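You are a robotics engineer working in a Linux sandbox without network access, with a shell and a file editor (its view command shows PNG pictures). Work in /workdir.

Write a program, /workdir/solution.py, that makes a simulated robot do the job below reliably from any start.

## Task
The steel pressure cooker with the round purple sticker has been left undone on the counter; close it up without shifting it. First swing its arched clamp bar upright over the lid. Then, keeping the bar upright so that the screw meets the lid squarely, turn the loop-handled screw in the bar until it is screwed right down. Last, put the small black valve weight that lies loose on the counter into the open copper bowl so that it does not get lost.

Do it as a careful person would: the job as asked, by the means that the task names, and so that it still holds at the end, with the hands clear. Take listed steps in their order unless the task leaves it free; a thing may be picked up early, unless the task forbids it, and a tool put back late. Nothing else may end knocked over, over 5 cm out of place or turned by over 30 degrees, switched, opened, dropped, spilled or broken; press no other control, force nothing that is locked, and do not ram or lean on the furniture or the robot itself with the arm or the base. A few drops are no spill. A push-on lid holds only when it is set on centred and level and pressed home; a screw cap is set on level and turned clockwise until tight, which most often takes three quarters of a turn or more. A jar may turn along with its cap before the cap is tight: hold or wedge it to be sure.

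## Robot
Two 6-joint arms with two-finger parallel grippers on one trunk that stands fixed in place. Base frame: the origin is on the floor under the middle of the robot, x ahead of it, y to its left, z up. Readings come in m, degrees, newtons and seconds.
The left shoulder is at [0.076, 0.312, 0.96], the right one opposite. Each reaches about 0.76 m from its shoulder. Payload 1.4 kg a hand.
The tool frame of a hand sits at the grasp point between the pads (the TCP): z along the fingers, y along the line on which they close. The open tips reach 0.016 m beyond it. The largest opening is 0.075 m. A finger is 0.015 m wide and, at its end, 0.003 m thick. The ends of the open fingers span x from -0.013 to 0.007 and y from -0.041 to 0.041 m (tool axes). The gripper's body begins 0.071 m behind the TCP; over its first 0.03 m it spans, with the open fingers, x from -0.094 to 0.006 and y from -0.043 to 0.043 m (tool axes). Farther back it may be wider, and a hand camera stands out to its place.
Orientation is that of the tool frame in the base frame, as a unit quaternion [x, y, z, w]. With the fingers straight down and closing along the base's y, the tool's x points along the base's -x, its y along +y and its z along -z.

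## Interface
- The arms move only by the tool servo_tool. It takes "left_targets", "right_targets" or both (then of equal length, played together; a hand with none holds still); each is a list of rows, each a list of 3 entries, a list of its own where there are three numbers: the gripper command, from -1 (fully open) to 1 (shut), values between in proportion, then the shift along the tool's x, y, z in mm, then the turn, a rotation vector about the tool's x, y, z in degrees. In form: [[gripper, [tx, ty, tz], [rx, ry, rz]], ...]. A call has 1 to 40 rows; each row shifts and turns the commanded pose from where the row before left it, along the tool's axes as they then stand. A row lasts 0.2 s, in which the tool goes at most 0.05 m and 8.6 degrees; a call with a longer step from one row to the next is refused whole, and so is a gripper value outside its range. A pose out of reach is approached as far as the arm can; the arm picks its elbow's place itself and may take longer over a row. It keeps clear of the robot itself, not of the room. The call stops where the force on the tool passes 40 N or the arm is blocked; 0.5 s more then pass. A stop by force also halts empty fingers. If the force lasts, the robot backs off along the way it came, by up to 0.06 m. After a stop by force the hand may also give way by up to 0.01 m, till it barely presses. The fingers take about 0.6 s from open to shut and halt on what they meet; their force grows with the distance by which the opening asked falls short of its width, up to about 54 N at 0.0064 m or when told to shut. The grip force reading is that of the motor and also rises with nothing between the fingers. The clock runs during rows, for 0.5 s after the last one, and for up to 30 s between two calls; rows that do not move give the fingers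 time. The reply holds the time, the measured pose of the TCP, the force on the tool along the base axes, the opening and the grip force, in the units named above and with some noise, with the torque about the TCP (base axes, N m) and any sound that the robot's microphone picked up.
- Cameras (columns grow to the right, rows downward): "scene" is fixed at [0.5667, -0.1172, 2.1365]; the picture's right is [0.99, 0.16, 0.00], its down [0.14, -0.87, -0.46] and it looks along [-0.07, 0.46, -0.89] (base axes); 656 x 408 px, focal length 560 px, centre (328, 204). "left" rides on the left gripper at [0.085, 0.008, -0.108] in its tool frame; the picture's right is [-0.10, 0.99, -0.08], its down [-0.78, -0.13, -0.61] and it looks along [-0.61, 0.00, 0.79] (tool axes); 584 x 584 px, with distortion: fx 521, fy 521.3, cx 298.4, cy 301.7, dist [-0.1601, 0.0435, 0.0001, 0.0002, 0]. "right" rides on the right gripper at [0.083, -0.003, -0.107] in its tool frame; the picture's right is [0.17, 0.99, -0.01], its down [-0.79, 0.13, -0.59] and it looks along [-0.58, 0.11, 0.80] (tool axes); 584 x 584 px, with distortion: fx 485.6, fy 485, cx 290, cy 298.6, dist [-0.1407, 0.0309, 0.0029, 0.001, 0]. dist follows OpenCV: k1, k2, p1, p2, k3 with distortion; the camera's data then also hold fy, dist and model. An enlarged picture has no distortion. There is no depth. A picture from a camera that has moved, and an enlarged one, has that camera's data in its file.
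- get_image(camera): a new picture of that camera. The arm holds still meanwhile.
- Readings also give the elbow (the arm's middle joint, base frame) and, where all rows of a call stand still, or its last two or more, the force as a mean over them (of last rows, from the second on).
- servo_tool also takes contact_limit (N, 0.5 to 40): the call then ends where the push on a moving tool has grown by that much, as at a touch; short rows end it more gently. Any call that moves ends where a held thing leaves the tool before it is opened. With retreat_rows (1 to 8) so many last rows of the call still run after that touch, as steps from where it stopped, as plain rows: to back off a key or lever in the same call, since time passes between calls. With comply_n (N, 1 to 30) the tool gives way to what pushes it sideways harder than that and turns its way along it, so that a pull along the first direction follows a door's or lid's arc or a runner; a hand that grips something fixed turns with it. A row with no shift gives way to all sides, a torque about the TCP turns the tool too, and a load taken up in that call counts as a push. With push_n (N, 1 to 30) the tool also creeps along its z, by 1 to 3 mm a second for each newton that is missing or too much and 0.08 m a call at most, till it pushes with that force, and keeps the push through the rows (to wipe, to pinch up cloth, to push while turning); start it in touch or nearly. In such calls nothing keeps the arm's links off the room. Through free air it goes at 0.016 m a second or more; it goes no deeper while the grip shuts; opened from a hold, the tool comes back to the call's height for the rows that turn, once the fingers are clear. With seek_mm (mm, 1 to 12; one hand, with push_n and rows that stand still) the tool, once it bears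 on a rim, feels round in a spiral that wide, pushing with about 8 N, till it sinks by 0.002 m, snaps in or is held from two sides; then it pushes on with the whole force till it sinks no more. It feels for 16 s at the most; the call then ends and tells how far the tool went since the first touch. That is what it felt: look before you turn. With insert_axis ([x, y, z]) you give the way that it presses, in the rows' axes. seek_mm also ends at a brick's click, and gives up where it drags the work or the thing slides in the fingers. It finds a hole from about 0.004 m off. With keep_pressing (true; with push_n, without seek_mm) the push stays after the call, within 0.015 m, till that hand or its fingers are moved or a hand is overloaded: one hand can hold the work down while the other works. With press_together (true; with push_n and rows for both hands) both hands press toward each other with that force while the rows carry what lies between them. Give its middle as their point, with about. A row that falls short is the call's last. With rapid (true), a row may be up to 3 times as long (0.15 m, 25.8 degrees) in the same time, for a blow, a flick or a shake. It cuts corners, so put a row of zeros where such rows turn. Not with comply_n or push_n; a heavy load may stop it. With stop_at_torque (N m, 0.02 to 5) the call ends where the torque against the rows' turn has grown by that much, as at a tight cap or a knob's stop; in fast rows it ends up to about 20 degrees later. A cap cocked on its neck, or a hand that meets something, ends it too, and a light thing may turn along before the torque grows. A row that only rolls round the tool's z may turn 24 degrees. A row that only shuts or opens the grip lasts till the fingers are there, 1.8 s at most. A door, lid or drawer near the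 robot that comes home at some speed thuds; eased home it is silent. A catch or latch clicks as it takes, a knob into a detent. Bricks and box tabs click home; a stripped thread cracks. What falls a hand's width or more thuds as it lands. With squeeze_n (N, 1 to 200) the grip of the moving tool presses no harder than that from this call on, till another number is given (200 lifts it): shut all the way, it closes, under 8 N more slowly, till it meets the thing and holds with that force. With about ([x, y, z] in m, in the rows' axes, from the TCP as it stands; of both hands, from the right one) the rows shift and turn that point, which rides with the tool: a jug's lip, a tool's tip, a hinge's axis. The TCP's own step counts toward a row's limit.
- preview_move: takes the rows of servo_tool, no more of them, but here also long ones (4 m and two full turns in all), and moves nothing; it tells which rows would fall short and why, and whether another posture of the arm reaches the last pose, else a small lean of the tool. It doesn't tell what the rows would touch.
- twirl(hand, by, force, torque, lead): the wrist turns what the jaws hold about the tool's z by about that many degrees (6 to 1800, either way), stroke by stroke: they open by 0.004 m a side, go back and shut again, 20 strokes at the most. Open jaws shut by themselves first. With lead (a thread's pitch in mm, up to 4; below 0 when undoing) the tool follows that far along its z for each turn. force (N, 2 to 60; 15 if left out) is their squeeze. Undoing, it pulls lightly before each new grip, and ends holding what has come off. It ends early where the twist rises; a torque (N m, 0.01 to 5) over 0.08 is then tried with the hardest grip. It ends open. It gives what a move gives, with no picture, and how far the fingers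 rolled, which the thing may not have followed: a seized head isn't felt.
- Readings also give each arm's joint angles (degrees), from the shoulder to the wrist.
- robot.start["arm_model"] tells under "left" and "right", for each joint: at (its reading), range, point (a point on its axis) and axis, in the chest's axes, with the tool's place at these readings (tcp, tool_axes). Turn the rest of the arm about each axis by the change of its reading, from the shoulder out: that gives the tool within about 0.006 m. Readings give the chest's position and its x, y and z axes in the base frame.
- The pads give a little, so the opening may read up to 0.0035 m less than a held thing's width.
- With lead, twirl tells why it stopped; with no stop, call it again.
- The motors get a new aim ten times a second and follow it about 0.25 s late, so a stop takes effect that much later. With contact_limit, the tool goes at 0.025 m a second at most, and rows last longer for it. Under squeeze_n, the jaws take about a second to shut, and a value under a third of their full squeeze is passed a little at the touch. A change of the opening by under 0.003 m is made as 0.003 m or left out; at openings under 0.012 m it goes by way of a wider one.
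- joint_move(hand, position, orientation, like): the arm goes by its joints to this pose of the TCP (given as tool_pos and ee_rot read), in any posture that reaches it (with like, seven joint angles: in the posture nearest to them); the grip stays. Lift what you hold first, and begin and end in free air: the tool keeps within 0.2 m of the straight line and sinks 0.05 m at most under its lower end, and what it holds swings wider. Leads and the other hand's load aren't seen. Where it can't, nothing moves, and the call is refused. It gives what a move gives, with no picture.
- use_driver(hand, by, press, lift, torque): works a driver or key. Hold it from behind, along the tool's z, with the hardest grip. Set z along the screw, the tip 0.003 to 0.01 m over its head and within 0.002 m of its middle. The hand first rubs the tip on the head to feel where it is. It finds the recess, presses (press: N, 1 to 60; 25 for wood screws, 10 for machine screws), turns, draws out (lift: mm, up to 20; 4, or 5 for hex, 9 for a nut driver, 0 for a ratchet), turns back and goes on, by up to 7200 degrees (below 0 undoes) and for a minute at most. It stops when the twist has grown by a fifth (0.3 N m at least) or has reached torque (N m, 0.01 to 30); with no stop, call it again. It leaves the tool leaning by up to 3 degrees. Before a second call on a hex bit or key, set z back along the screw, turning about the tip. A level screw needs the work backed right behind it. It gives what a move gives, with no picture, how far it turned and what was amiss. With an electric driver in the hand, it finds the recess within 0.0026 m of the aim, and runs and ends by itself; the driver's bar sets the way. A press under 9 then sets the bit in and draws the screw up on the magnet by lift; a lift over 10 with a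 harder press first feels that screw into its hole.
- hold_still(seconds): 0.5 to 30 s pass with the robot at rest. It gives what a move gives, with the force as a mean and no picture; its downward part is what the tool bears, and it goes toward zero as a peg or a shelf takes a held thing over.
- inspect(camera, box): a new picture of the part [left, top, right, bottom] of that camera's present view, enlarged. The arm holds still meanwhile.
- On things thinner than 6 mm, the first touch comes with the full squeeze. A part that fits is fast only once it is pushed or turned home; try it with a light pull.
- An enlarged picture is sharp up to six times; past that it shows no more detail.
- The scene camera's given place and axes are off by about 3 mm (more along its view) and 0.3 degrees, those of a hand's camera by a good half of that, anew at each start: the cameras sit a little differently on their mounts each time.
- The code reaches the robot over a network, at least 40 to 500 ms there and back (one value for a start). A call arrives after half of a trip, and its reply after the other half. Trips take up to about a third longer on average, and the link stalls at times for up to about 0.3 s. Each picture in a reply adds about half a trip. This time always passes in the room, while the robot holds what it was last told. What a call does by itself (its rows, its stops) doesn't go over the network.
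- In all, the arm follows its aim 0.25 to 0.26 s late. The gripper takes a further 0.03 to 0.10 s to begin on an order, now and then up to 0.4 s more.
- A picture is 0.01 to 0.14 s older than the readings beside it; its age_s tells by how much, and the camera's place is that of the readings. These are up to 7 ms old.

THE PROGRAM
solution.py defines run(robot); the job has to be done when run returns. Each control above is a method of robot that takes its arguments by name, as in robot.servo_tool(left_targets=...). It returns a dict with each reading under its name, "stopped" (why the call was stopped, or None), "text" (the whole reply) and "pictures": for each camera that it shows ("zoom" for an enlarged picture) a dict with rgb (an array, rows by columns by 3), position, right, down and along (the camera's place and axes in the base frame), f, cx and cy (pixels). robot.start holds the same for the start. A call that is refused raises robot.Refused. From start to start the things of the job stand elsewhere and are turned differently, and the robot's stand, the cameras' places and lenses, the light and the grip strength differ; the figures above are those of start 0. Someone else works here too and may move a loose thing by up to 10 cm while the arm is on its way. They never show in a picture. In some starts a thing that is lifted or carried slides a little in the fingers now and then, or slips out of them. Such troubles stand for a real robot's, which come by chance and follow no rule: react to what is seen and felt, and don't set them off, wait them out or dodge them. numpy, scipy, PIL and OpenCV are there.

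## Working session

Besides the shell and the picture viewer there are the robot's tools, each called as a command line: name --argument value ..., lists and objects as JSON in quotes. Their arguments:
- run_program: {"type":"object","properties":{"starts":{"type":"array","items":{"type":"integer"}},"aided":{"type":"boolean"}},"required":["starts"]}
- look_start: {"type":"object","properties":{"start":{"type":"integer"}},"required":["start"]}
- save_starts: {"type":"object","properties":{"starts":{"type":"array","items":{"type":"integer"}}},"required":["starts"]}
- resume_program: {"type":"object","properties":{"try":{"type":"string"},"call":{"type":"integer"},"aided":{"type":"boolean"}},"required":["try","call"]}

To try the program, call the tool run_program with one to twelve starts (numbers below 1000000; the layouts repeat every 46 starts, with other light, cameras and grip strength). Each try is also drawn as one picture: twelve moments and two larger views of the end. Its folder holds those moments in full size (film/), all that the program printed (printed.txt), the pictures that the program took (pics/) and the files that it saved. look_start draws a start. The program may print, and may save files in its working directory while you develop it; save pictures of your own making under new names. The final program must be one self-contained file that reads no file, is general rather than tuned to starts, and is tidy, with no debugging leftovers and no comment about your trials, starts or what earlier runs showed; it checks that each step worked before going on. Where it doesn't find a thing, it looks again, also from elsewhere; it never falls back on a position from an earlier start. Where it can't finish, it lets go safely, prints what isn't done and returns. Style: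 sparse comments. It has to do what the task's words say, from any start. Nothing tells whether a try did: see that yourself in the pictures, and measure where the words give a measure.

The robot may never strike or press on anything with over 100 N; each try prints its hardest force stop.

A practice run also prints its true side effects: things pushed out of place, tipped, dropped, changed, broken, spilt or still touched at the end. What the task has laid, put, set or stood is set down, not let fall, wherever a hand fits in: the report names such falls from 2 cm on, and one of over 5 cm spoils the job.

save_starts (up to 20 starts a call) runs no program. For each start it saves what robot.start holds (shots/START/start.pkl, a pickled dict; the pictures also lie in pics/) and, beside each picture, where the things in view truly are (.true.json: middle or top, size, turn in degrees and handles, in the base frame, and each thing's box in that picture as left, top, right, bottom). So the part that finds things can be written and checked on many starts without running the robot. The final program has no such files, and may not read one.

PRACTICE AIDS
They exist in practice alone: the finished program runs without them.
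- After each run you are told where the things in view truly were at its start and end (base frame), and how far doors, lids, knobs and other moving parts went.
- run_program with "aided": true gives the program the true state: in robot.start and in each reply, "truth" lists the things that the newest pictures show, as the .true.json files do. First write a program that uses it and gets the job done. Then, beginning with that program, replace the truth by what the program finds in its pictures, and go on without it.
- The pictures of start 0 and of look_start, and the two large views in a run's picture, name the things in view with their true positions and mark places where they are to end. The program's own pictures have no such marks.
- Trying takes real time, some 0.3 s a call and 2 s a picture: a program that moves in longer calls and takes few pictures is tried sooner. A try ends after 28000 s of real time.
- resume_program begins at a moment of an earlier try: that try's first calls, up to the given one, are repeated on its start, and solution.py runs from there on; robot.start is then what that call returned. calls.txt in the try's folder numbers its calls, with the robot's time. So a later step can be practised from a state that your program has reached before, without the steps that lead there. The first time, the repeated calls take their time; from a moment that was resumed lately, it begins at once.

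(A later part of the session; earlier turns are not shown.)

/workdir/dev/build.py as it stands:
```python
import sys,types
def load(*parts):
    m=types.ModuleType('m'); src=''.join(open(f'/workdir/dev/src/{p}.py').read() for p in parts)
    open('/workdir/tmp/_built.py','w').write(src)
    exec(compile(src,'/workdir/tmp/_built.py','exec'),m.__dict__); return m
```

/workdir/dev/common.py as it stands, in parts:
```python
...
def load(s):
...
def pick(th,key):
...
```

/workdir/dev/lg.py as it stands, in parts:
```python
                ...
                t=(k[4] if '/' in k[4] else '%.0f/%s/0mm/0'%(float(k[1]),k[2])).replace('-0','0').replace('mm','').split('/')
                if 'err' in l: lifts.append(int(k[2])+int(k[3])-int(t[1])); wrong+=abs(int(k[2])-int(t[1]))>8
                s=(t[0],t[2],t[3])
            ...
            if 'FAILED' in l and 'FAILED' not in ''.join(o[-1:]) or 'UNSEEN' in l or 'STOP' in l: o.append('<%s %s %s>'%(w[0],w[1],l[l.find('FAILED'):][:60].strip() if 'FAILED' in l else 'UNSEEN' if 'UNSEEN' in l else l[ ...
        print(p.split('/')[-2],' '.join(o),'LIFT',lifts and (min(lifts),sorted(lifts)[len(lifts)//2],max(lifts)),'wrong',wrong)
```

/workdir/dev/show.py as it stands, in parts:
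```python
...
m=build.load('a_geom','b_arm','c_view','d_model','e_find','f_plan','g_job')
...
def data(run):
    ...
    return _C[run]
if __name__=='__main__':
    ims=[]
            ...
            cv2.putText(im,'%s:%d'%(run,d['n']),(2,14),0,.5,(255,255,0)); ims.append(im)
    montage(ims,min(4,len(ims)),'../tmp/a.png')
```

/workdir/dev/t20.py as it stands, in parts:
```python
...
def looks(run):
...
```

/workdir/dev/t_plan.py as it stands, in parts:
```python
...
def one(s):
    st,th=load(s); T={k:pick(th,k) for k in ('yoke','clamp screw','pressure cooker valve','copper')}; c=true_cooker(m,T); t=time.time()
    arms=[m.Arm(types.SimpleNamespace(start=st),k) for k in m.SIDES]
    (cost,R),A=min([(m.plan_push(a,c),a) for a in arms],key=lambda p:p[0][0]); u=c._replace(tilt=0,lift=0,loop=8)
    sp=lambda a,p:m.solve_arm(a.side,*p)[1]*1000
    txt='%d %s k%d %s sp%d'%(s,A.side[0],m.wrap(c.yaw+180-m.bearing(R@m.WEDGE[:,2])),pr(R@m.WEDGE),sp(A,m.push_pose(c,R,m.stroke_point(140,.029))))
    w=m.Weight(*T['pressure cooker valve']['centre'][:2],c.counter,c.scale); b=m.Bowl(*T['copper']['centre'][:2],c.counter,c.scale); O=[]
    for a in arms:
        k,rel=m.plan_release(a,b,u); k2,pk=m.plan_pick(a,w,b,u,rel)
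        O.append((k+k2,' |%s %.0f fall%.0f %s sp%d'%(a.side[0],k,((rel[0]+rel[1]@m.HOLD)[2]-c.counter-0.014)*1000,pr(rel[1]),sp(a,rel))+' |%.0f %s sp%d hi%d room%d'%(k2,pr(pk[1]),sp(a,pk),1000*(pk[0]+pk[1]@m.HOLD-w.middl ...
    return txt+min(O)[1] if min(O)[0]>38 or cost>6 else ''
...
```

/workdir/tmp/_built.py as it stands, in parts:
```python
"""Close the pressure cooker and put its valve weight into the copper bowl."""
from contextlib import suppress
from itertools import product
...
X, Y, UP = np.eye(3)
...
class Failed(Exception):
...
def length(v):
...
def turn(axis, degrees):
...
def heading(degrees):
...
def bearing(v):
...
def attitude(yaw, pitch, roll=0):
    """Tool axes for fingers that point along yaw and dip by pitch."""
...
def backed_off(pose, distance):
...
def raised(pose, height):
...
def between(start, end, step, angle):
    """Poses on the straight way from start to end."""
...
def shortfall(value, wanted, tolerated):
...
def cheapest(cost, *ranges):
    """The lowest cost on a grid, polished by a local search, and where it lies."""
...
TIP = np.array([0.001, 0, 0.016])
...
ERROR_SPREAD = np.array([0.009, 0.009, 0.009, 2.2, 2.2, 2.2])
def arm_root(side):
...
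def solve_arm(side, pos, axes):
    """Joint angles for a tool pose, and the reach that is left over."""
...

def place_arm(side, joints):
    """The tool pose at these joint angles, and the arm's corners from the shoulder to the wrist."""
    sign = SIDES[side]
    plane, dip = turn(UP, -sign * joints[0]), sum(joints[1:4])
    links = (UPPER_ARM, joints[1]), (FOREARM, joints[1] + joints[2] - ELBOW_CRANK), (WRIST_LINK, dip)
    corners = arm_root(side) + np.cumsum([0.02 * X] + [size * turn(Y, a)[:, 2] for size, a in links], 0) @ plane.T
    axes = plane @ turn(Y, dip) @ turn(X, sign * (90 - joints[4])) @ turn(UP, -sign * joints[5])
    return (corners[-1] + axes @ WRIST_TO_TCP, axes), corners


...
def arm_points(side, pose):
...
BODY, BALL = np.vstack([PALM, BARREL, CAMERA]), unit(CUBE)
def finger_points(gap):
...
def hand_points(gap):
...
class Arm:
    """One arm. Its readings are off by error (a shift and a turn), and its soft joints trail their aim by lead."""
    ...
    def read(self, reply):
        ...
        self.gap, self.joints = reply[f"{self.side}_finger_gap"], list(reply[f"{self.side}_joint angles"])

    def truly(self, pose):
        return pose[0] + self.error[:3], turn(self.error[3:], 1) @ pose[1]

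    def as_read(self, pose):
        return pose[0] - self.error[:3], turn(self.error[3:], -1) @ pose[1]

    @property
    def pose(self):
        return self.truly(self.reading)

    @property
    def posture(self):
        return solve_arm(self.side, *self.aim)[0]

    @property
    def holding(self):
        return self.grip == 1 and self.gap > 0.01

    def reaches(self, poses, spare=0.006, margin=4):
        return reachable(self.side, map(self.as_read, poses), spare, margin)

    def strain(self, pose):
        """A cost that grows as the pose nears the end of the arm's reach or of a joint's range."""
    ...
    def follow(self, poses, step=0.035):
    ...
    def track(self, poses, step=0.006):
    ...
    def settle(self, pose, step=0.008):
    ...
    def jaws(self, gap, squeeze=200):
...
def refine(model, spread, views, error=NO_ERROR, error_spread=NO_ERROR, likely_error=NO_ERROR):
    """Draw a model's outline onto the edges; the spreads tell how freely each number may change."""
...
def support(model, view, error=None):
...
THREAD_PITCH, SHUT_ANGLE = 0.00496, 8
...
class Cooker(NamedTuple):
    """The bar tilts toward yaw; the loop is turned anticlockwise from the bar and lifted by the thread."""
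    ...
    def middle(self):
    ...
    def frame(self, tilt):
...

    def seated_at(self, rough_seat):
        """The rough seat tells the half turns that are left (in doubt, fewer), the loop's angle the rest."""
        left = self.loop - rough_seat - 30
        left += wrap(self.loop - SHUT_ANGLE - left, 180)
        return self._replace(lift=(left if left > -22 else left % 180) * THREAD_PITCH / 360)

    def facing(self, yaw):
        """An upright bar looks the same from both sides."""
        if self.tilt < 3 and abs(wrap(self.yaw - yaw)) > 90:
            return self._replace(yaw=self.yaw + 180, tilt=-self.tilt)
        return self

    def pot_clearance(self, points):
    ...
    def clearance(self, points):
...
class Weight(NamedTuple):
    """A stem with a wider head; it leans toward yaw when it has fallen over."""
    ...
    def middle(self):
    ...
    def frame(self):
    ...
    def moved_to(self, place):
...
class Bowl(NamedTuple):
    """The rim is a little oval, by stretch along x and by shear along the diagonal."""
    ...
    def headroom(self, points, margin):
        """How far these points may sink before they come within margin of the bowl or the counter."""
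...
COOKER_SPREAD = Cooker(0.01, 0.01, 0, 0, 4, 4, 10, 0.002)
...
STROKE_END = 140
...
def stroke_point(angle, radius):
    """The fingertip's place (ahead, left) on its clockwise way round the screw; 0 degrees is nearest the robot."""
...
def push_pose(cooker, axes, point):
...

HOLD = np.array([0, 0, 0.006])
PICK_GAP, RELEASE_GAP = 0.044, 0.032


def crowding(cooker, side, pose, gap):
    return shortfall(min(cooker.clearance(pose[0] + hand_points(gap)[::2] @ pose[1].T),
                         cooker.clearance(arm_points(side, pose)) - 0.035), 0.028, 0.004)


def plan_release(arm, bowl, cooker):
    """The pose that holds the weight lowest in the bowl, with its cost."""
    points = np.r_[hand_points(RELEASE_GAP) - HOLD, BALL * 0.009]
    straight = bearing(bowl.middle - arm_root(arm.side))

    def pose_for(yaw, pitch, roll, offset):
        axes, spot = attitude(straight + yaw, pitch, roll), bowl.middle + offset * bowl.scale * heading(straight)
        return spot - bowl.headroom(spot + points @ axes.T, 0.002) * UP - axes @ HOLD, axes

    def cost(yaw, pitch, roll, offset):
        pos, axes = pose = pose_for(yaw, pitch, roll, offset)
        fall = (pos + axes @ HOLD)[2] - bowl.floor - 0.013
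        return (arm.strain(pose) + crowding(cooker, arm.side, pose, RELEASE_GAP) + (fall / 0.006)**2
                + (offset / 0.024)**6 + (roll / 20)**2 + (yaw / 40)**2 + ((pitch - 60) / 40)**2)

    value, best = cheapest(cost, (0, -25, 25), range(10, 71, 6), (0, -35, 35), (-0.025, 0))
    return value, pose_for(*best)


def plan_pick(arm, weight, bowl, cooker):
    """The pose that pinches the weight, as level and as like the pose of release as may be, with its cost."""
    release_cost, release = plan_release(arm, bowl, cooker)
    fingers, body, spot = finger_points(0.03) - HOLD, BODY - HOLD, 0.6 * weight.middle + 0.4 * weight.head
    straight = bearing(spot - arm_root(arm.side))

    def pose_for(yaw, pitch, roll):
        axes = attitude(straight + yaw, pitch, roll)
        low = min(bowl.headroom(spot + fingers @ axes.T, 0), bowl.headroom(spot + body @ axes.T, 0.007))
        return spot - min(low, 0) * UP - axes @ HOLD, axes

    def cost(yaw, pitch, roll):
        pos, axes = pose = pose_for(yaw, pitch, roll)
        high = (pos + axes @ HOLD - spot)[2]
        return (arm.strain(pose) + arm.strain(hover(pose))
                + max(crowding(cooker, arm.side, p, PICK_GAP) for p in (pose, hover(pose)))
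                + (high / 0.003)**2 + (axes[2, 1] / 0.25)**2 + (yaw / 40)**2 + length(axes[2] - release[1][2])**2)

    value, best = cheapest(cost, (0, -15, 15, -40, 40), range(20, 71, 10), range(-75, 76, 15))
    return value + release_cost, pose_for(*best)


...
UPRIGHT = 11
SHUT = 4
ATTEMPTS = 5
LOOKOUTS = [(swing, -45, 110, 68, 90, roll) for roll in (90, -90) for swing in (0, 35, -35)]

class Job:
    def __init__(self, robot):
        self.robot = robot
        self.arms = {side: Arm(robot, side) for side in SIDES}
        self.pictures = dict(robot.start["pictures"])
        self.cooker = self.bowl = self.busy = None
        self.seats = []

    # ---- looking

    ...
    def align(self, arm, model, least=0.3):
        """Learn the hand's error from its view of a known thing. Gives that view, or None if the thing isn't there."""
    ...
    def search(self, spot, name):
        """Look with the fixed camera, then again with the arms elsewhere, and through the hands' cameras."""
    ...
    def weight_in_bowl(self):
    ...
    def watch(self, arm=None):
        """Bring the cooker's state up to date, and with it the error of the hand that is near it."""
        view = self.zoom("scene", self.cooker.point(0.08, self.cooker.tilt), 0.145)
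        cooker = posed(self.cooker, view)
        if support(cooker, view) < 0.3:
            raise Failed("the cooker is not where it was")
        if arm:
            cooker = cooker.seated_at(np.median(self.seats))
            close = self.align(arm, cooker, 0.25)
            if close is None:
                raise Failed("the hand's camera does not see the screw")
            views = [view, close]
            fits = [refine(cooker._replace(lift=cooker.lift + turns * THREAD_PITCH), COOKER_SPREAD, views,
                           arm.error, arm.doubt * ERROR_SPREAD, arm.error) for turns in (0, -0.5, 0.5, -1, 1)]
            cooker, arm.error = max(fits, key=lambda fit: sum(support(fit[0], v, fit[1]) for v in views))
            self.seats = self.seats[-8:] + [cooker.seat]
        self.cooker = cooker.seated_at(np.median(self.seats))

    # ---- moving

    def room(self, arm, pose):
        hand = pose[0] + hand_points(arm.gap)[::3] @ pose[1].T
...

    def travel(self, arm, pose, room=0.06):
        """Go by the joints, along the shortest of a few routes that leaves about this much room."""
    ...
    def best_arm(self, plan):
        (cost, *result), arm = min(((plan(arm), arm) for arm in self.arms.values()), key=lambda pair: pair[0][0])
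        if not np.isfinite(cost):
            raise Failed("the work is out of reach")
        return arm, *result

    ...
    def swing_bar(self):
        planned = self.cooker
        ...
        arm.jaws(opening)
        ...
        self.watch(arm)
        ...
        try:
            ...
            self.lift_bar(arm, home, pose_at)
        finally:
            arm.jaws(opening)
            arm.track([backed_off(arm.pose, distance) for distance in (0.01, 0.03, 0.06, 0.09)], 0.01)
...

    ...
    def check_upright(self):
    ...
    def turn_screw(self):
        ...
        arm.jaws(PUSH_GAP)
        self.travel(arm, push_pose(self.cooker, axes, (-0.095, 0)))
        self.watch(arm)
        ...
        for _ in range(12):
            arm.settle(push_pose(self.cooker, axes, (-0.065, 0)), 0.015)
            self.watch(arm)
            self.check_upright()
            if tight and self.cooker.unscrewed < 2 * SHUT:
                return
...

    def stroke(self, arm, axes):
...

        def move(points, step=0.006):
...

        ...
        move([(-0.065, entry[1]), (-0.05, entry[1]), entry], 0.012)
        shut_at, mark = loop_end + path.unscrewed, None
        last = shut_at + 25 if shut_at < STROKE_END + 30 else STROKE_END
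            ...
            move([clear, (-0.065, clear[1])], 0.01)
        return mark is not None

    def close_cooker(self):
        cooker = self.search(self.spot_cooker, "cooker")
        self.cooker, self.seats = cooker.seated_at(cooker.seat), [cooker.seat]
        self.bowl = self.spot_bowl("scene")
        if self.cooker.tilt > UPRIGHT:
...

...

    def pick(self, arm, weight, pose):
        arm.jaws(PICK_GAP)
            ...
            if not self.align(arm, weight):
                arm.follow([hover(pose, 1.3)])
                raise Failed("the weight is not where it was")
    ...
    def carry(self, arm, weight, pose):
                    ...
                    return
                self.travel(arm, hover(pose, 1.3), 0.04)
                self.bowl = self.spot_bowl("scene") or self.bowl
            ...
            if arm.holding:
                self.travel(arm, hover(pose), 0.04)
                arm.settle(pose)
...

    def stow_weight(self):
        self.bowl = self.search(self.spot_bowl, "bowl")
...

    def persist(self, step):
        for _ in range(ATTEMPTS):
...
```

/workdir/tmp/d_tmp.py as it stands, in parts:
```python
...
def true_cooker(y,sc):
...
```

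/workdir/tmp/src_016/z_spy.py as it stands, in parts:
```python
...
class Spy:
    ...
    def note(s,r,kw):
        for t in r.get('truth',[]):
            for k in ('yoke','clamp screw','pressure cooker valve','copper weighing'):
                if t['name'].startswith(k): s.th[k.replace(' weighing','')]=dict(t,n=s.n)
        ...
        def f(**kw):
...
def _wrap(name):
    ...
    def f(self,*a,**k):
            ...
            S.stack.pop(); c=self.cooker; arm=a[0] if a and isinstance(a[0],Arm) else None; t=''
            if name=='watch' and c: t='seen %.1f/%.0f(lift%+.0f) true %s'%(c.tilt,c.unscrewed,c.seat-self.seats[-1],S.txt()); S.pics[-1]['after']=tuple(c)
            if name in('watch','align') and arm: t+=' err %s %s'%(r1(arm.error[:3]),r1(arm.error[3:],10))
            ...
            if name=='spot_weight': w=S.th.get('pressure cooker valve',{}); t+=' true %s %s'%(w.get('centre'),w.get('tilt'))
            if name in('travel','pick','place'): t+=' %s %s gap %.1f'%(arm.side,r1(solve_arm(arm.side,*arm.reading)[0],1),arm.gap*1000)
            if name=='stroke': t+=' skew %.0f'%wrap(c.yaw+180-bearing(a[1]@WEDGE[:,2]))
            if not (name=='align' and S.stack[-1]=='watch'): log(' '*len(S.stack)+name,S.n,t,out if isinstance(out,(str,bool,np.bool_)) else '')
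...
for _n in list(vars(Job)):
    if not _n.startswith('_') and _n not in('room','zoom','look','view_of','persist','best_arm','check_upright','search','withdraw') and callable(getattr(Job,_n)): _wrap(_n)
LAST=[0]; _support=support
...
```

View /workdir/tmp/a.png

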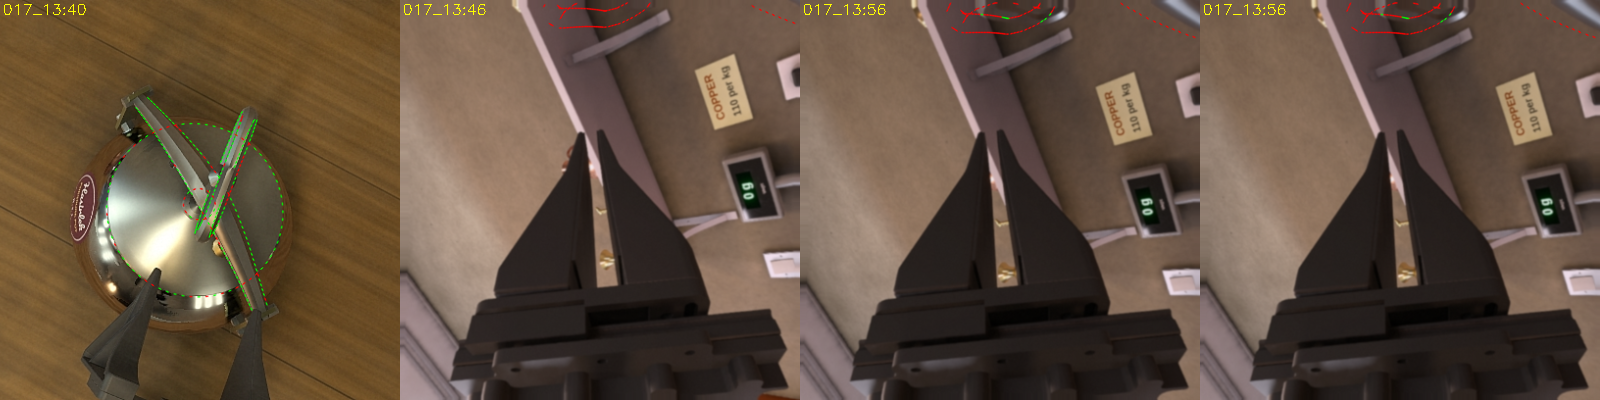

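```bash
cd /workdir/dev; cat t_plan.py | head -30; for r in ../runs/01[467]_*; do echo -n "$(basename $r) "; grep "spot_weight" $r/log.txt | head -3 | sed -E 's/.*true//' | tr '\n' ' '; grep " pick " $r/log.txt | cut -c1-60 | tr '\n' ' '; echo; done; cat > t22.py <<'E'
from show import *
from common import load,pick
im=np.full((1000,1600,3),255,np.uint8)
def layout(s):
    st,th=load(s); T={k:pick(th,k) for k in ('yoke','clamp screw','pressure cooker valve','copper weighing')}
    c=true_cooker(m,T); w=T['pressure cooker valve']['centre']; b=T['copper weighing']['centre']
    return st,th,c,m.Weight(w[0],w[1],c.counter,c.scale),m.Bowl(b[0],b[1],c.counter,c.scale)
if __name__=='__main__':
  L=[]
  for s in range(46):
    st,th,c,w,b=layout(s); d=[m.length((w.middle-m.arm_root(k))[:2]) for k in m.SIDES]; L.append((min(d),s,th,c,w,b))
  L.sort(key=lambda x:-x[0]); print([(s,round(d*1000)) for d,s,*_ in L])
  for i,(d,s,th,c,w,b) in enumerate(L[:12]):
    o=np.array([i%4*400+200,i//4*333+325]); P=lambda p:tuple(np.int32(o+np.array([-p[1],-p[0]])*270).tolist())
    sub=im.copy()
    for n,t in th.items():
        if 'centre' in t and 'size' in t and t['centre'][2]>0.7:
            cv2.polylines(sub,[np.array([P(np.array(t['centre'])+m.turn(m.UP,t.get('turn',t.get('yaw',0)))@(np.array(t['size'])*[a,b_,0]/2)) for a,b_ in((1,1),(1,-1),(-1,-1),(-1,1))])],True,(150,150,150))
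    for k in m.SIDES: cv2.circle(sub,P(m.arm_root(k)),4,(0,0,0),-1); cv2.circle(sub,P(m.arm_root(k)),int(.68*270),(200,200,255))
    cv2.circle(sub,P(c.hinge),int(.08*c.scale*270),(255,0,0),2); cv2.line(sub,P(c.hinge+.087*c.frame(0)[:,1]),P(c.hinge-.087*c.frame(0)[:,1]),(255,0,0),2)
    cv2.circle(sub,P(b.middle),int(.058*270),(0,100,255),2); cv2.circle(sub,P(w.middle),3,(0,0,0),-1); cv2.putText(sub,'%d z%.2f'%(s,c.counter),tuple((o-(40,10)).tolist()),0,.5,(0,0,0))
    sl=np.s_[i//4*333:i//4*333+333,i%4*400:i%4*400+398]; im[sl]=sub[sl]
  cv2.imwrite('../tmp/a.png',im); print(list(th.values())[-1])
E
python3 t22.py
```

```text
import build,time,types,sys
from vis import *
from common import *
from multiprocessing import Pool
m=build.load('a_geom','b_arm','c_view','d_model','e_find','f_plan')
def pr(a): return 'p%d s%d'%(-np.degrees(np.arcsin(a[2,2])),np.degrees(np.arcsin(a[2,1])))
def one(s):
    st,th=load(s); T={k:pick(th,k) for k in ('yoke','clamp screw','pressure cooker valve','copper')}; c=true_cooker(m,T); t=time.time()
    arms=[m.Arm(types.SimpleNamespace(start=st),k) for k in m.SIDES]
    (cost,R),A=min([(m.plan_push(a,c),a) for a in arms],key=lambda p:p[0][0]); u=c._replace(tilt=0,lift=0,loop=8)
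    sp=lambda a,p:m.solve_arm(a.side,*p)[1]*1000
    txt='%d %s k%d %s sp%d'%(s,A.side[0],m.wrap(c.yaw+180-m.bearing(R@m.WEDGE[:,2])),pr(R@m.WEDGE),sp(A,m.push_pose(c,R,m.stroke_point(140,.029))))
    w=m.Weight(*T['pressure cooker valve']['centre'][:2],c.counter,c.scale); b=m.Bowl(*T['copper']['centre'][:2],c.counter,c.scale); O=[]
    for a in arms:
        k,rel=m.plan_release(a,b,u); k2,pk=m.plan_pick(a,w,b,u,rel)
        O.append((k+k2,' |%s %.0f fall%.0f %s sp%d'%(a.side[0],k,((rel[0]+rel[1]@m.HOLD)[2]-c.counter-0.014)*1000,pr(rel[1]),sp(a,rel))+' |%.0f %s sp%d hi%d room%d'%(k2,pr(pk[1]),sp(a,pk),1000*(pk[0]+pk[1]@m.HOLD-w.middle)[2],28-4*m.crowding(u,a.side,pk,.044)**.5)))
    return txt+min(O)[1] if min(O)[0]>38 or cost>6 else ''
with Pool(2) as p: print('\n'.join(filter(None,p.map(one,range(46)))))
014_start14  pick 203  left [17, 20, 104, 8, 88, -1] gap 0.0 FAILED the   pick 219  left [7, 21, 102, 9, 88, -1] gap 17.2  
014_start15  pick 64  left [-14, 3, 93, 37, 94, 2] gap 21.1  
014_start9  pick 212  left [-43, -11, 113, 38, 88, 1] gap 6.4 FAILED th 
016_start16  [0.53, 0.103, 0.974] 0    pick 229  left [23, 10, 95, 25, 91, 1] gap 21.1  
016_start2  [0.741, 0.152, 0.87] 0    pick 225  left [7, 55, 59, 10, 78, 35] gap 17.1  
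016_start28  [0.332, 0.519, 0.926] 0    pick 235  left [-42, -16, 121, 34, 85, -4] gap 19.8  
016_start44  [0.586, 0.105, 0.978] 0    pick 225  left [19, 18, 85, 23, 86, 2] gap 19.6  
017_start10  [0.533, 0.21, 0.945] 0    pick 225  left [11, 5, 108, 17, 92, -1] gap 19.0  
017_start13 
017_start19  [0.753, 0.107, 0.943] 0   [0.739, 0.047, 0.943] 0   [0.304, 0.253, 1.149] 90    pick 223  left [15, 48, 53, 16, 97, 53] gap 44.2 FAILED th   pick 246  left [13, 70, 35, 7, 69, 84] gap 5.3 FAILED the    pick 260  left [-22, 49, 43, 32, 83, -39] gap 44.2 FAILED  
017_start20  [0.52, 0.438, 0.974] 0    pick 217  left [-34, 33, 54, 75, 41, -65] gap 20.6  
017_start23  [0.751, 0.052, 0.935] 0   [0.274, 0.223, 1.143] 86   [0.275, 0.245, 1.139] 137    pick 221  left [19, 64, 47, -3, 73, -69] gap 5.3 FAILED th 
017_start32  [0.622, 0.053, 0.848] 0    pick 224  left [25, 36, 87, 3, 91, -1] gap 18.4  
017_start39  [0.634, 0.025, 0.881] 0    pick 231  left [26, 45, 65, 21, 93, -2] gap 17.7  
017_start42  [0.751, 0.469, 0.968] 0   [0.771, 0.466, 0.968] 80   [0.783, 0.46, 0.968] 80    pick 221  left [-20, 62, 43, 12, 50, -80] gap 0.0 FAILED t   pick 241  left [-20, 68, 34, 14, 48, -102] gap 0.0 FAILED    pick 266  left [-20, 72, 29, 12, 46, -105] gap 0.6 FAILED  
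017_start45  [0.629, 0.192, 0.932] 0    pick 245  left [10, 25, 85, 18, 87, 1] gap 18.9  
017_start5  [0.675, -0.04, 0.831] 0   [0.736, -0.079, 0.831] 0   [0.736, -0.079, 0.831] 0    pick 226  left [22, 58, 56, 13, 75, 57] gap 43.7 FAILED th   pick 247  right [12, 71, 34, 13, 56, -63] gap 43.7 FAILED    pick 272  right [13, 71, 34, 12, 56, -63] gap 0.0 FAILED t 
017_start6  [0.408, 0.079, 0.871] 0   [0.399, 0.086, 0.871] 0   [0.377, 0.167, 0.871] 0    pick 241  left [31, 0, 131, 2, 87, 1] gap 0.0 FAILED stopp   pick 255  left [30, -10, 134, 9, 87, 1] gap 44.5 FAILED th   pick 272  left [21, -20, 145, 8, 87, 1] gap 17.7  
017_start74  [0.332, 0.519, 0.926] 0   [0.369, 0.478, 0.926] 0    pick 237  left [-42, -16, 114, 42, 86, -5] gap 44.4 FAILED   pick 255  left [-33, -14, 119, 35, 86, -4] gap 20.4  
[(23, 734), (19, 719), (42, 711), (2, 697), (17, 676), (5, 668), (36, 658), (22, 650), (39, 636), (35, 635), (29, 633), (3, 630), (13, 624), (40, 621), (32, 614), (24, 598), (45, 579), (12, 576), (7, 564), (21, 562), (44, 561), (4, 559), (18, 558), (43, 558), (25, 555), (37, 544), (14, 521), (16, 510), (27, 503), (33, 501), (26, 500), (10, 481), (20, 480), (34, 479), (41, 479), (0, 465), (30, 463), (15, 463), (38, 452), (31, 442), (8, 424), (6, 412), (1, 396), (11, 370), (9, 357), (28, 349)]
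{'name': 'card reader cancel key', 'centre': [0.798, 0.468, 0.856], 'handles': [[0.798, 0.468, 0.858]], 'moves': 'slides', 'axis': [0.19, 0.01, -0.98], 'now': -0.0, 'shut_open': [0.0, 0.002], 'box': [127, 131, 133, 136]}
```

View /workdir/tmp/a.png

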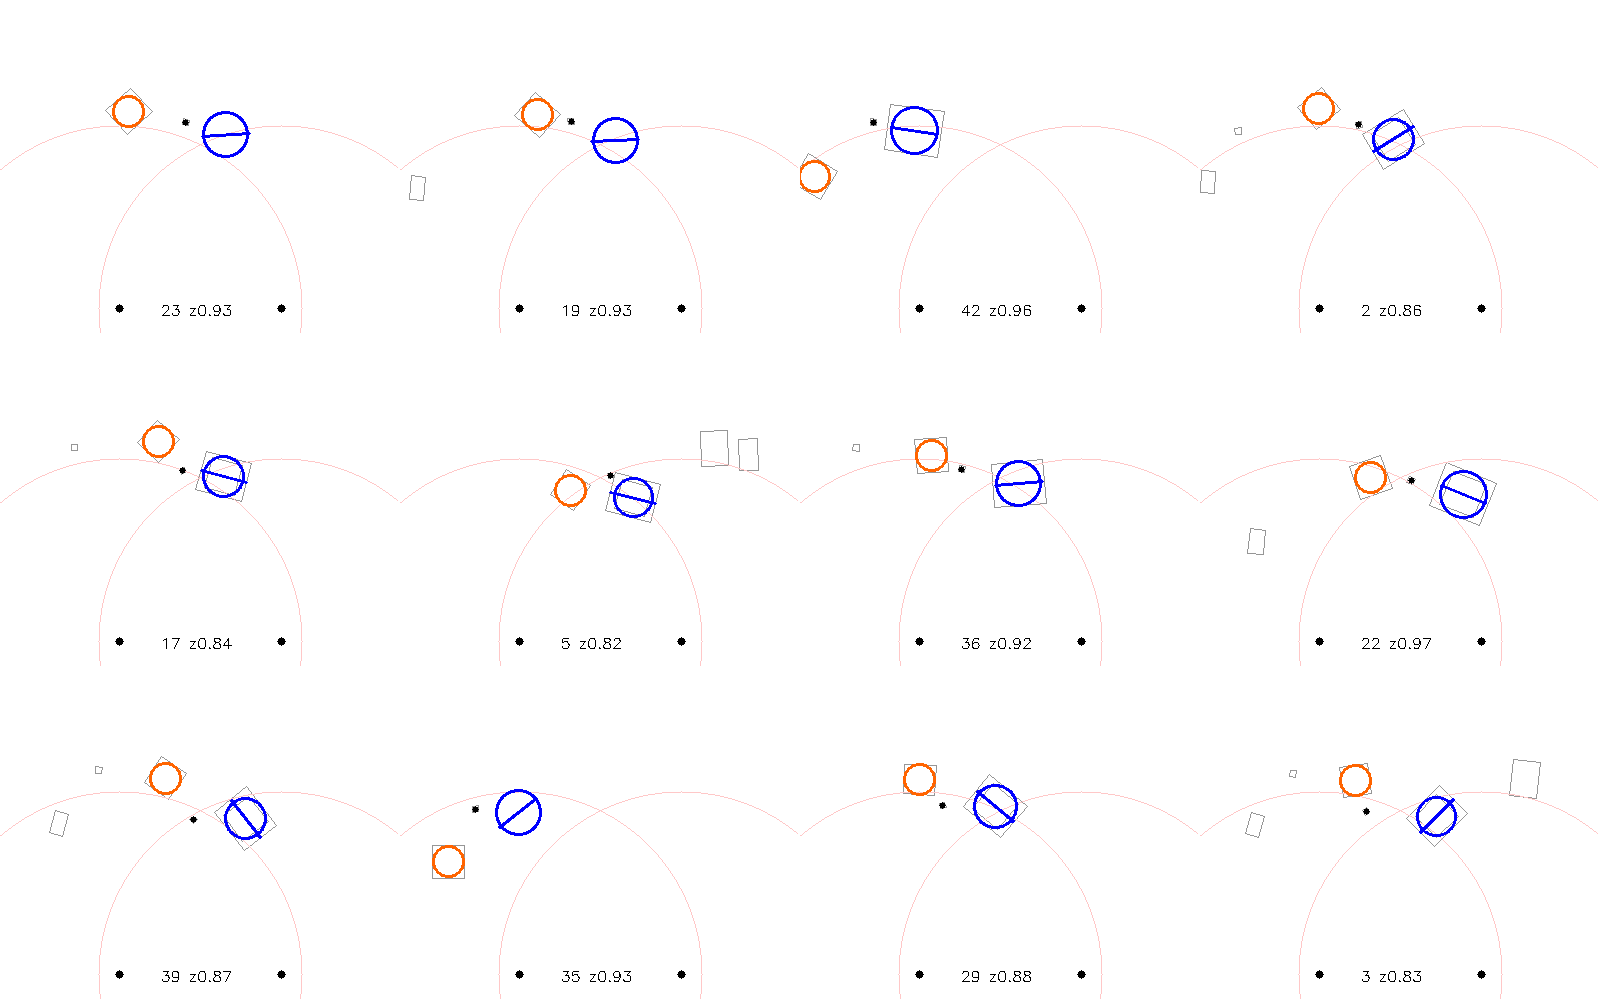

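```bash
cd /workdir/dev; cp -r src ../tmp/src_017; python3 - <<'E'
import re
def sub(f,a,b):
    s=open(f'src/{f}.py').read(); assert s.count(a)==1,(f,a,s.count(a)); open(f'src/{f}.py','w').write(s.replace(a,b))
def cut(f,a,b,new):
    s=open(f'src/{f}.py').read(); i=s.index(a); j=s.index(b,i) if b else len(s); open(f'src/{f}.py','w').write(s[:i]+new+s[j:])
open('ed.py','w').write('''def sub(f,a,b):
    s=open(f'src/{f}.py').read(); assert s.count(a)==1,(f,a,s.count(a)); open(f'src/{f}.py','w').write(s.replace(a,b))
def cut(f,a,b,new):
    s=open(f'src/{f}.py').read(); i=s.index(a); j=s.index(b,i) if b else len(s); open(f'src/{f}.py','w').write(s[:i]+new+s[j:])
''')
sub('a_geom','from contextlib import','from collections import Counter\nfrom contextlib import')
cut('d_model','    def seated_at(self','    def facing','''    @property
    def seats(self):
        """The seats that go with the loop's angle, half a turn apart, the nearest first."""
        return [SHUT_ANGLE + 180 * (int((self.loop + 22 - SHUT_ANGLE) // 180) - more) for more in range(9)]

    def seated_at(self, seat):
        return self._replace(lift=(self.loop - seat) * THREAD_PITCH / 360)

''')
cut('f_plan','HOLD = np.array','def plan_release','''HOLD = np.array([0, 0, 0.006])
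PICK_GAP, RELEASE_GAP = 0.044, 0.032
COST_LIMIT = 300


def crowding(cooker, side, pose, gap):
    room = min(cooker.clearance(pose[0] + hand_points(gap)[::2] @ pose[1].T),
               cooker.clearance(arm_points(side, pose)) - 0.035)
    return shortfall(room, 0.028, 0.004) + shortfall(room, 0.008, 0.0005)


''')
cut('f_plan','def plan_pick',None,'''def low_pose(axes, spot, point, gap, bowl):
    """The pose that brings a point of the hand as near down to the spot as there is room, and the height left."""
    room = min(bowl.headroom(spot + (finger_points(gap) - point) @ axes.T, 0),
               bowl.headroom(spot + (BODY - point) @ axes.T, 0.007), 0)
    return (spot - room * UP - axes @ point, axes), -room


def hover(pose, part=1.0):
    return raised(backed_off(pose, 0.065 * part), 0.008 * part)


def plan_pick(arm, weight, bowl, cooker, release):
    """The pose that pinches the weight, as level and as like the pose of release as may be, with its cost."""
    spot = 0.6 * weight.middle + 0.4 * weight.head
    straight = bearing(spot - arm_root(arm.side))

    def pose_for(yaw, pitch, roll):
        return low_pose(attitude(straight + yaw, pitch, roll), spot, HOLD, 0.036, bowl)

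    def cost(yaw, pitch, roll):
        pose, high = pose_for(yaw, pitch, roll)
        slope = abs(pose[1][2, 1])
        return (max(arm.strain(p) + crowding(cooker, arm.side, p, PICK_GAP) for p in (pose, hover(pose)))
                + (high / 0.002)**2 + (slope / 0.25)**2 + (slope / 0.45)**10 + (yaw / 40)**2
                + length(pose[1][2] - release[1][2])**2)

    value, best = cheapest(cost, (0, -15, 15, -40, 40), range(30, 91, 10), range(-45, 46, 15))
    return value, pose_for(*best)[0]


def plan_pull(arm, weight, bowl, cooker):
    """Where the shut fingers hook over a weight that is too far off to pinch, and where they draw it to."""
    away = (weight.middle - arm_root(arm.side))[:2]
    reaches = 0.02, 0.02 - np.clip(length(away) - 0.64, 0.04, 0.1)

    def poses_for(yaw, pitch, roll):
        axes, ahead = attitude(bearing(away) + yaw, pitch, roll), heading(bearing(away) + yaw)
        return zip(*(low_pose(axes, weight.middle + reach * ahead, TIP, 0, bowl) for reach in reaches))

    def cost(yaw, pitch, roll):
        poses, highs = poses_for(yaw, pitch, roll)
        return (max(arm.strain(p) + crowding(cooker, arm.side, p, 0) for p in (*poses, raised(poses[0], 0.03)))
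                + (max(highs) / 0.0015)**2 + ((pitch - 30) / 10)**2 + ((abs(roll) - 90) / 25)**2 + (yaw / 20)**2 + 12)

    value, best = cheapest(cost, (0, -20, 20), range(16, 41, 6), (-90, -50, 50, 90))
    return value, next(poses_for(*best))


''')
sub('g_job','''        self.seats = []
''','''        self.evidence = Counter()
''')
cut('g_job','''        if arm:
            cooker = cooker.seated_at''','    # ---- moving','''        if arm:
            close = self.align(arm, self.seated(cooker), 0.25)
            if close is None:
                raise Failed("the hand's camera does not see the screw")
            cooker = self.count_turns(arm, self.seated(cooker), [view, close])
        self.cooker = self.seated(cooker)

    def seated(self, cooker):
        return cooker.seated_at(max(cooker.seats, key=lambda seat: self.evidence[seat]))

    def count_turns(self, arm, cooker, views):
        """The screw's height tells the half turns that are left; each look adds to the evidence for them."""
        fits = {seat: refine(cooker.seated_at(seat), COOKER_SPREAD._replace(lift=0), views,
                             arm.error, arm.doubt * ERROR_SPREAD, arm.error)
                for seat in cooker.seats if abs(seat - cooker.seat) < 400}
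        scores = {seat: sum(support(fit, view, error) for view in views) for seat, (fit, error) in fits.items()}
        self.evidence = Counter({seat: 0.85 * self.evidence[seat] + score - min(scores.values())
                                 for seat, score in scores.items()})
        cooker, arm.error = fits[max(fits, key=self.evidence.get)]
        return cooker

''')
sub('g_job','''        if not np.isfinite(cost):
            raise Failed("the work is out of reach")''','''        if cost > COST_LIMIT:
            raise Failed("neither arm can safely get at the work")''')
sub('g_job','(-0.095, 0)','(-0.09, -0.04)')
sub('g_job','push_pose(self.cooker, axes, (-0.065, 0))','push_pose(self.cooker, axes, (-0.065, -0.025))')
sub('g_job','self.cooker.unscrewed < 2 * SHUT','self.cooker.unscrewed < NEARLY_SHUT')
cut('g_job','        shut_at, mark = loop_end','        finally:\n            arm.lead','''        looks = []
        try:
            while not came_to_stop(looks):
                shut_at = loop_end + path.loop - self.cooker.seat
                last = shut_at + 25 if shut_at < STROKE_END + 30 else STROKE_END
                if not looks:
                    step = max(min(shut_at - 30, loop_end + 70) - tip, 1)
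                elif shut_at < last:
                    step = np.clip(0.7 * min(self.cooker.unscrewed, shut_at - tip - 10), 4, 60)
                else:
                    step = 180
                goal = min(tip + step, last)
                move([stroke_point(a, radius) for a in np.linspace(tip, goal, int(abs(goal - tip) / 20) + 2)[1:]])
                self.cooker, tip = self.cooker._replace(loop=path.loop - max(goal - loop_end, 0)), goal
                if tip == last:
                    return False
                self.watch(arm)
                self.check_upright()
                looks.append(self.cooker)
            return True
''')
sub('g_job','        return mark is not None\n','')
sub('g_job','''        self.cooker, self.seats = cooker.seated_at(cooker.seat), [cooker.seat]
''','''        self.evidence = Counter({min(cooker.seats, key=lambda seat: abs(seat - cooker.seat)): 0.02})
        self.cooker = self.seated(cooker)
''')
sub('g_job','''SHUT = 4
ATTEMPTS = 5''','''SHUT, NEARLY_SHUT = 4, 13
ATTEMPTS = 7''')
sub('g_job','''class Job:
''','''def came_to_stop(looks):
    """Whether the loop stands still at its seat although it is pushed, or the pot begins to go along with it."""
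    near = [cooker for cooker in looks if cooker.unscrewed < NEARLY_SHUT]
    if len(near) < 2 or near[-2].loop - near[-1].loop > 2:
        return False
    return (sum(cooker.unscrewed < SHUT for cooker in near) > 2
            or length(near[-1].hinge - near[0].hinge) > 0.0012 or near[0].yaw - near[-1].yaw > 1.2)


class Job:
''')
cut('g_job','    def pick(self','    def place','''    def close_in(self, arm, weight, poses):
        """Go through these poses, with a look at the weight before each step."""
        self.travel(arm, poses[0])
        for pose in poses[1:]:
            if not self.align(arm, weight):
                arm.follow(poses[:1])
                raise Failed("the weight is not where it was")
            arm.settle(pose)

    def pull(self, arm, weight, poses):
        start, end = poses
        arm.jaws(0, squeeze=25)
        self.close_in(arm, weight, [raised(hover(start), 0.025), raised(hover(start, 0.5), 0.025),
                                    raised(start, 0.03), start])
        arm.track(between(start, end, 0.015, 8), 0.005)
        arm.follow([raised(end, 0.04)], 0.008)

    def pick(self, arm, weight, pose):
        arm.jaws(PICK_GAP)
        self.close_in(arm, weight, [hover(pose, part) for part in (1.1, 0.65, 0.3, 0)])
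        arm.jaws(0, squeeze=25)
        if arm.holding:
            arm.follow([raised(hover(pose, 0.3), 0.025)], 0.01)
        if not arm.holding:
            raise Failed("the weight is not between the fingers")

''')
sub('g_job','self.travel(arm, hover(pose, 1.3), 0.04)','self.travel(arm, hover(pose), 0.04)')
sub('g_job','arm.follow([hover(pose, 1.3)])','arm.follow([hover(pose)])')
cut('g_job','    def stow_weight','    def persist','''    def plan_fetch(self, arm, weight):
        release_cost, release = plan_release(arm, self.bowl, self.cooker)
        pick_cost, pose = plan_pick(arm, weight, self.bowl, self.cooker, release)
        pull_cost, poses = plan_pull(arm, weight, self.bowl, self.cooker)
        if pull_cost < pick_cost:
            return release_cost + pull_cost, self.pull, poses
        return release_cost + pick_cost, self.carry, pose

    def stow_weight(self):
        for _ in range(4):
            self.bowl = self.search(self.spot_bowl, "bowl")
            if self.weight_in_bowl():
                return
            weight = self.search(self.spot_weight, "weight")
            arm, fetch, plan = self.best_arm(lambda arm: self.plan_fetch(arm, weight))
            fetch(arm, weight, plan)
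        raise Failed("the weight does not show in the bowl")

''')
sub('b_arm','self.gap > 0.01','self.gap > 0.003')
sub('z_spy',"'seen %.1f/%.0f(lift%+.0f) true %s'%(c.tilt,c.unscrewed,c.seat-self.seats[-1],S.txt())","'seen %.1f/%.0f(lift%+.0f) true %s'%(c.tilt,c.unscrewed,100*np.diff(sorted([0,*self.evidence.values()]))[-1],S.txt())")
sub('z_spy',"'check_upright','search'","'check_upright','seated','count_turns','close_in','search'")
sub('z_spy',"            if name=='stroke':","            if name=='plan_fetch': t+=' %s %.0f'%(arm.side,out[0])\n            if name=='stroke':")
sub('z_spy',"('travel','pick','place')","('travel','pick','place','pull')")
E
sed -i 's/lifts.append(int(k\[2\])+int(k\[3\])-int(t\[1\]))/lifts.append(int(k[3]))/; s/lifts and (min(lifts),sorted(lifts)\[len(lifts)\/\/2\],max(lifts))/lifts[-1:]/' lg.py
cat > t_plan.py <<'E'
import time,types
from t22 import *
from multiprocessing import Pool
def pr(a): return 'p%d s%d'%(-np.degrees(np.arcsin(a[2,2])),np.degrees(np.arcsin(a[2,1])))
def one(s):
    st,th,c,w,b=layout(s); u=c._replace(tilt=0,lift=0,loop=8)
    arms=[m.Arm(types.SimpleNamespace(start=st),k) for k in m.SIDES]; R=[m.plan_release(a,b,u) for a in arms]
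    sp=lambda a,p:m.solve_arm(a.side,*p)[1]*1000
    def best(w):
        O=[]
        for a,(k,rel) in zip(arms,R):
            if k>300: continue
            k2,pk=m.plan_pick(a,w,b,u,rel); O.append((k+k2,k2,'K',a,pk,rel))
            if k2>12: k3,pl=m.plan_pull(a,w,b,u); O.append((k+k3,k3,'L',a,pl[0],rel))
        return min(O,key=lambda o:o[0])
    t,k,kind,a,p,rel=best(w)
    txt='%d %s rel%.0f fall%.0f %s%.0f %s sp%d |'%(s,a.side[0],t-k,((rel[0]+rel[1]@m.HOLD)[2]-c.counter-0.014)*1000,kind,k,pr(p[1]),sp(a,p))
    for ang in range(0,360,45):
        w2=w.moved_to(w.middle+0.07*m.heading(ang))
        if u.pot_clearance(w2.middle[None])<0.03 or m.length((w2.middle-b.middle)[:2])<0.085: txt+=' -'; continue
        o=best(w2); txt+=' '+('.' if o[1]<12 else '%s%s%.0f'%(o[3].side[0],o[2],o[1]))
    return txt
if __name__=='__main__':
    with Pool(2) as p: print('\n'.join(p.map(one,list(map(int,sys.argv[1:])) or range(46))))
E
export OMP_NUM_THREADS=1 OPENBLAS_NUM_THREADS=1; time python3 t_plan.py
python3 - <<'E'
import sys; sys.path.insert(0,'.')
from show import *
S=pickle.load(open('../runs/017_start5/sent.pkl','rb')); D=data('017_5'); c=m.Cooker(*[d for d in D if d['n']==246][0]['cooker'])
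for e in S:
    if e['n'] in(235,240,245,247,271):
        p=(e['reading'][0]+e['error'][:3],m.turn(e['error'][3:],1)@e['reading'][1]); print(e['n'],c.clearance(m.arm_points('right',p)),c.clearance(m.arm_points('right',e['reading'])),c.clearance(p[0]+m.hand_points(.044)@p[1].T))
E
```

```text
0 l rel4 fall8 K0 p39 s0 sp173 | . . . . . . . .
1 l rel0 fall1 K0 p44 s0 sp248 | . . . . . . . .
2 l rel33 fall31 L13 p25 s-56 sp27 | lL118 lL14 . . . - - lK556
3 l rel23 fall26 K0 p39 s0 sp60 | - - . . . . . .
4 l rel20 fall23 K0 p39 s0 sp102 | . . . . . . . .
5 l rel0 fall2 L61 p34 s-39 sp3 | lK393 lK49 . . - - - lK904
6 l rel5 fall10 K0 p39 s0 sp262 | . . . . . . . -
7 l rel40 fall34 K0 p39 s0 sp119 | . . . . . . . -
8 l rel10 fall14 K0 p39 s0 sp260 | . . . . . . . .
9 l rel0 fall2 K0 p55 s0 sp207 | . . . . . . . .
10 l rel15 fall20 K0 p39 s0 sp167 | . . . . . . . .
11 l rel0 fall2 K0 p40 s0 sp237 | - . . . . . . .
12 l rel35 fall32 K0 p39 s0 sp111 | . . . . . . . .
13 l rel29 fall29 K0 p39 s0 sp36 | lL12 . . . . . . lL12
14 l rel29 fall30 K0 p39 s0 sp166 | . . . . . . . .
15 l rel6 fall10 K0 p39 s0 sp161 | . . . . . . . .
16 l rel84 fall50 K0 p39 s0 sp129 | . . . . . . . .
17 l rel40 fall33 K1 p39 s0 sp14 | lL16 - . . . . - lL36
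18 l rel12 fall18 K0 p39 s0 sp129 | . . . . . . . .
19 l rel34 fall32 L15 p25 s64 sp19 | lL422 - - . . lL14 lL185 lL623
20 l rel39 fall33 K1 p39 s-5 sp132 | . . . . . - - -
21 l rel28 fall29 K0 p39 s0 sp121 | . . . . . . . .
22 l rel6 fall11 L12 p28 s61 sp33 | rL23 lL13 - . . . lL18 lL158
23 l rel40 fall35 L16 p25 s64 sp11 | lL719 lL164 lL12 . . - - lK1252
24 l rel39 fall34 K0 p39 s0 sp58 | . . . . . . - -
25 l rel4 fall9 K0 p39 s0 sp135 | - - . . . . . .
26 l rel1 fall4 K0 p42 s0 sp171 | . . . . . . . .
27 l rel7 fall12 K0 p39 s0 sp145 | . . . . . . . .
28 l rel0 fall2 K0 p48 s0 sp245 | . . . . . . . .
29 l rel23 fall26 K0 p39 s0 sp48 | lL12 - . . . . . .
30 l rel10 fall16 K0 p39 s0 sp175 | . . . . . . . .
31 l rel0 fall1 K0 p47 s0 sp203 | . . . . . . . .
32 l rel51 fall36 K0 p39 s0 sp75 | . . . . . . . .
33 r rel8 fall14 K0 p39 s0 sp178 | . . . . . . . .
34 l rel2 fall5 K0 p41 s0 sp197 | . . . . . . . -
35 l rel0 fall2 K0 p39 s0 sp24 | lK79 lL13 . . . lL17 - lL64
36 l rel16 fall20 K1 p39 s0 sp13 | lL13 - - . . . lL12 lL15
37 l rel1 fall2 K0 p43 s0 sp89 | . - - . . . . .
38 l rel25 fall27 K0 p39 s0 sp175 | . . . . . . . .
39 l rel39 fall34 K0 p39 s0 sp46 | lL12 . . . . . . lL12
40 l rel28 fall28 K0 p39 s0 sp66 | - - . . . . . .
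41 l rel0 fall2 K0 p60 s0 sp72 | . . - - . . . .
42 l rel3 fall7 L86 p19 s-56 sp4 | lL935 lL308 lL25 lL12 . - - lK1654
43 l rel31 fall30 K0 p39 s0 sp83 | . . . . . . . .
44 l rel40 fall35 K0 p39 s0 sp83 | - . . . . . . -
45 l rel81 fall48 K0 p39 s0 sp85 | . . . . . . . .
235 0.05115978909666325 0.06175793694527457 -0.011985101266888835
240 0.043766258437457566 0.051229051395064756 -0.013255101205160706
245 0.02935951947466664 0.030660114521875156 -0.02497911779046524
247 0.03119667810062802 0.03638650811860198 -0.020102072382530527
271 0.028768292527556097 0.03084673488763691 -0.020319540952116005
real	7m11.940s
user	13m18.236s
sys	0m0.361s
```

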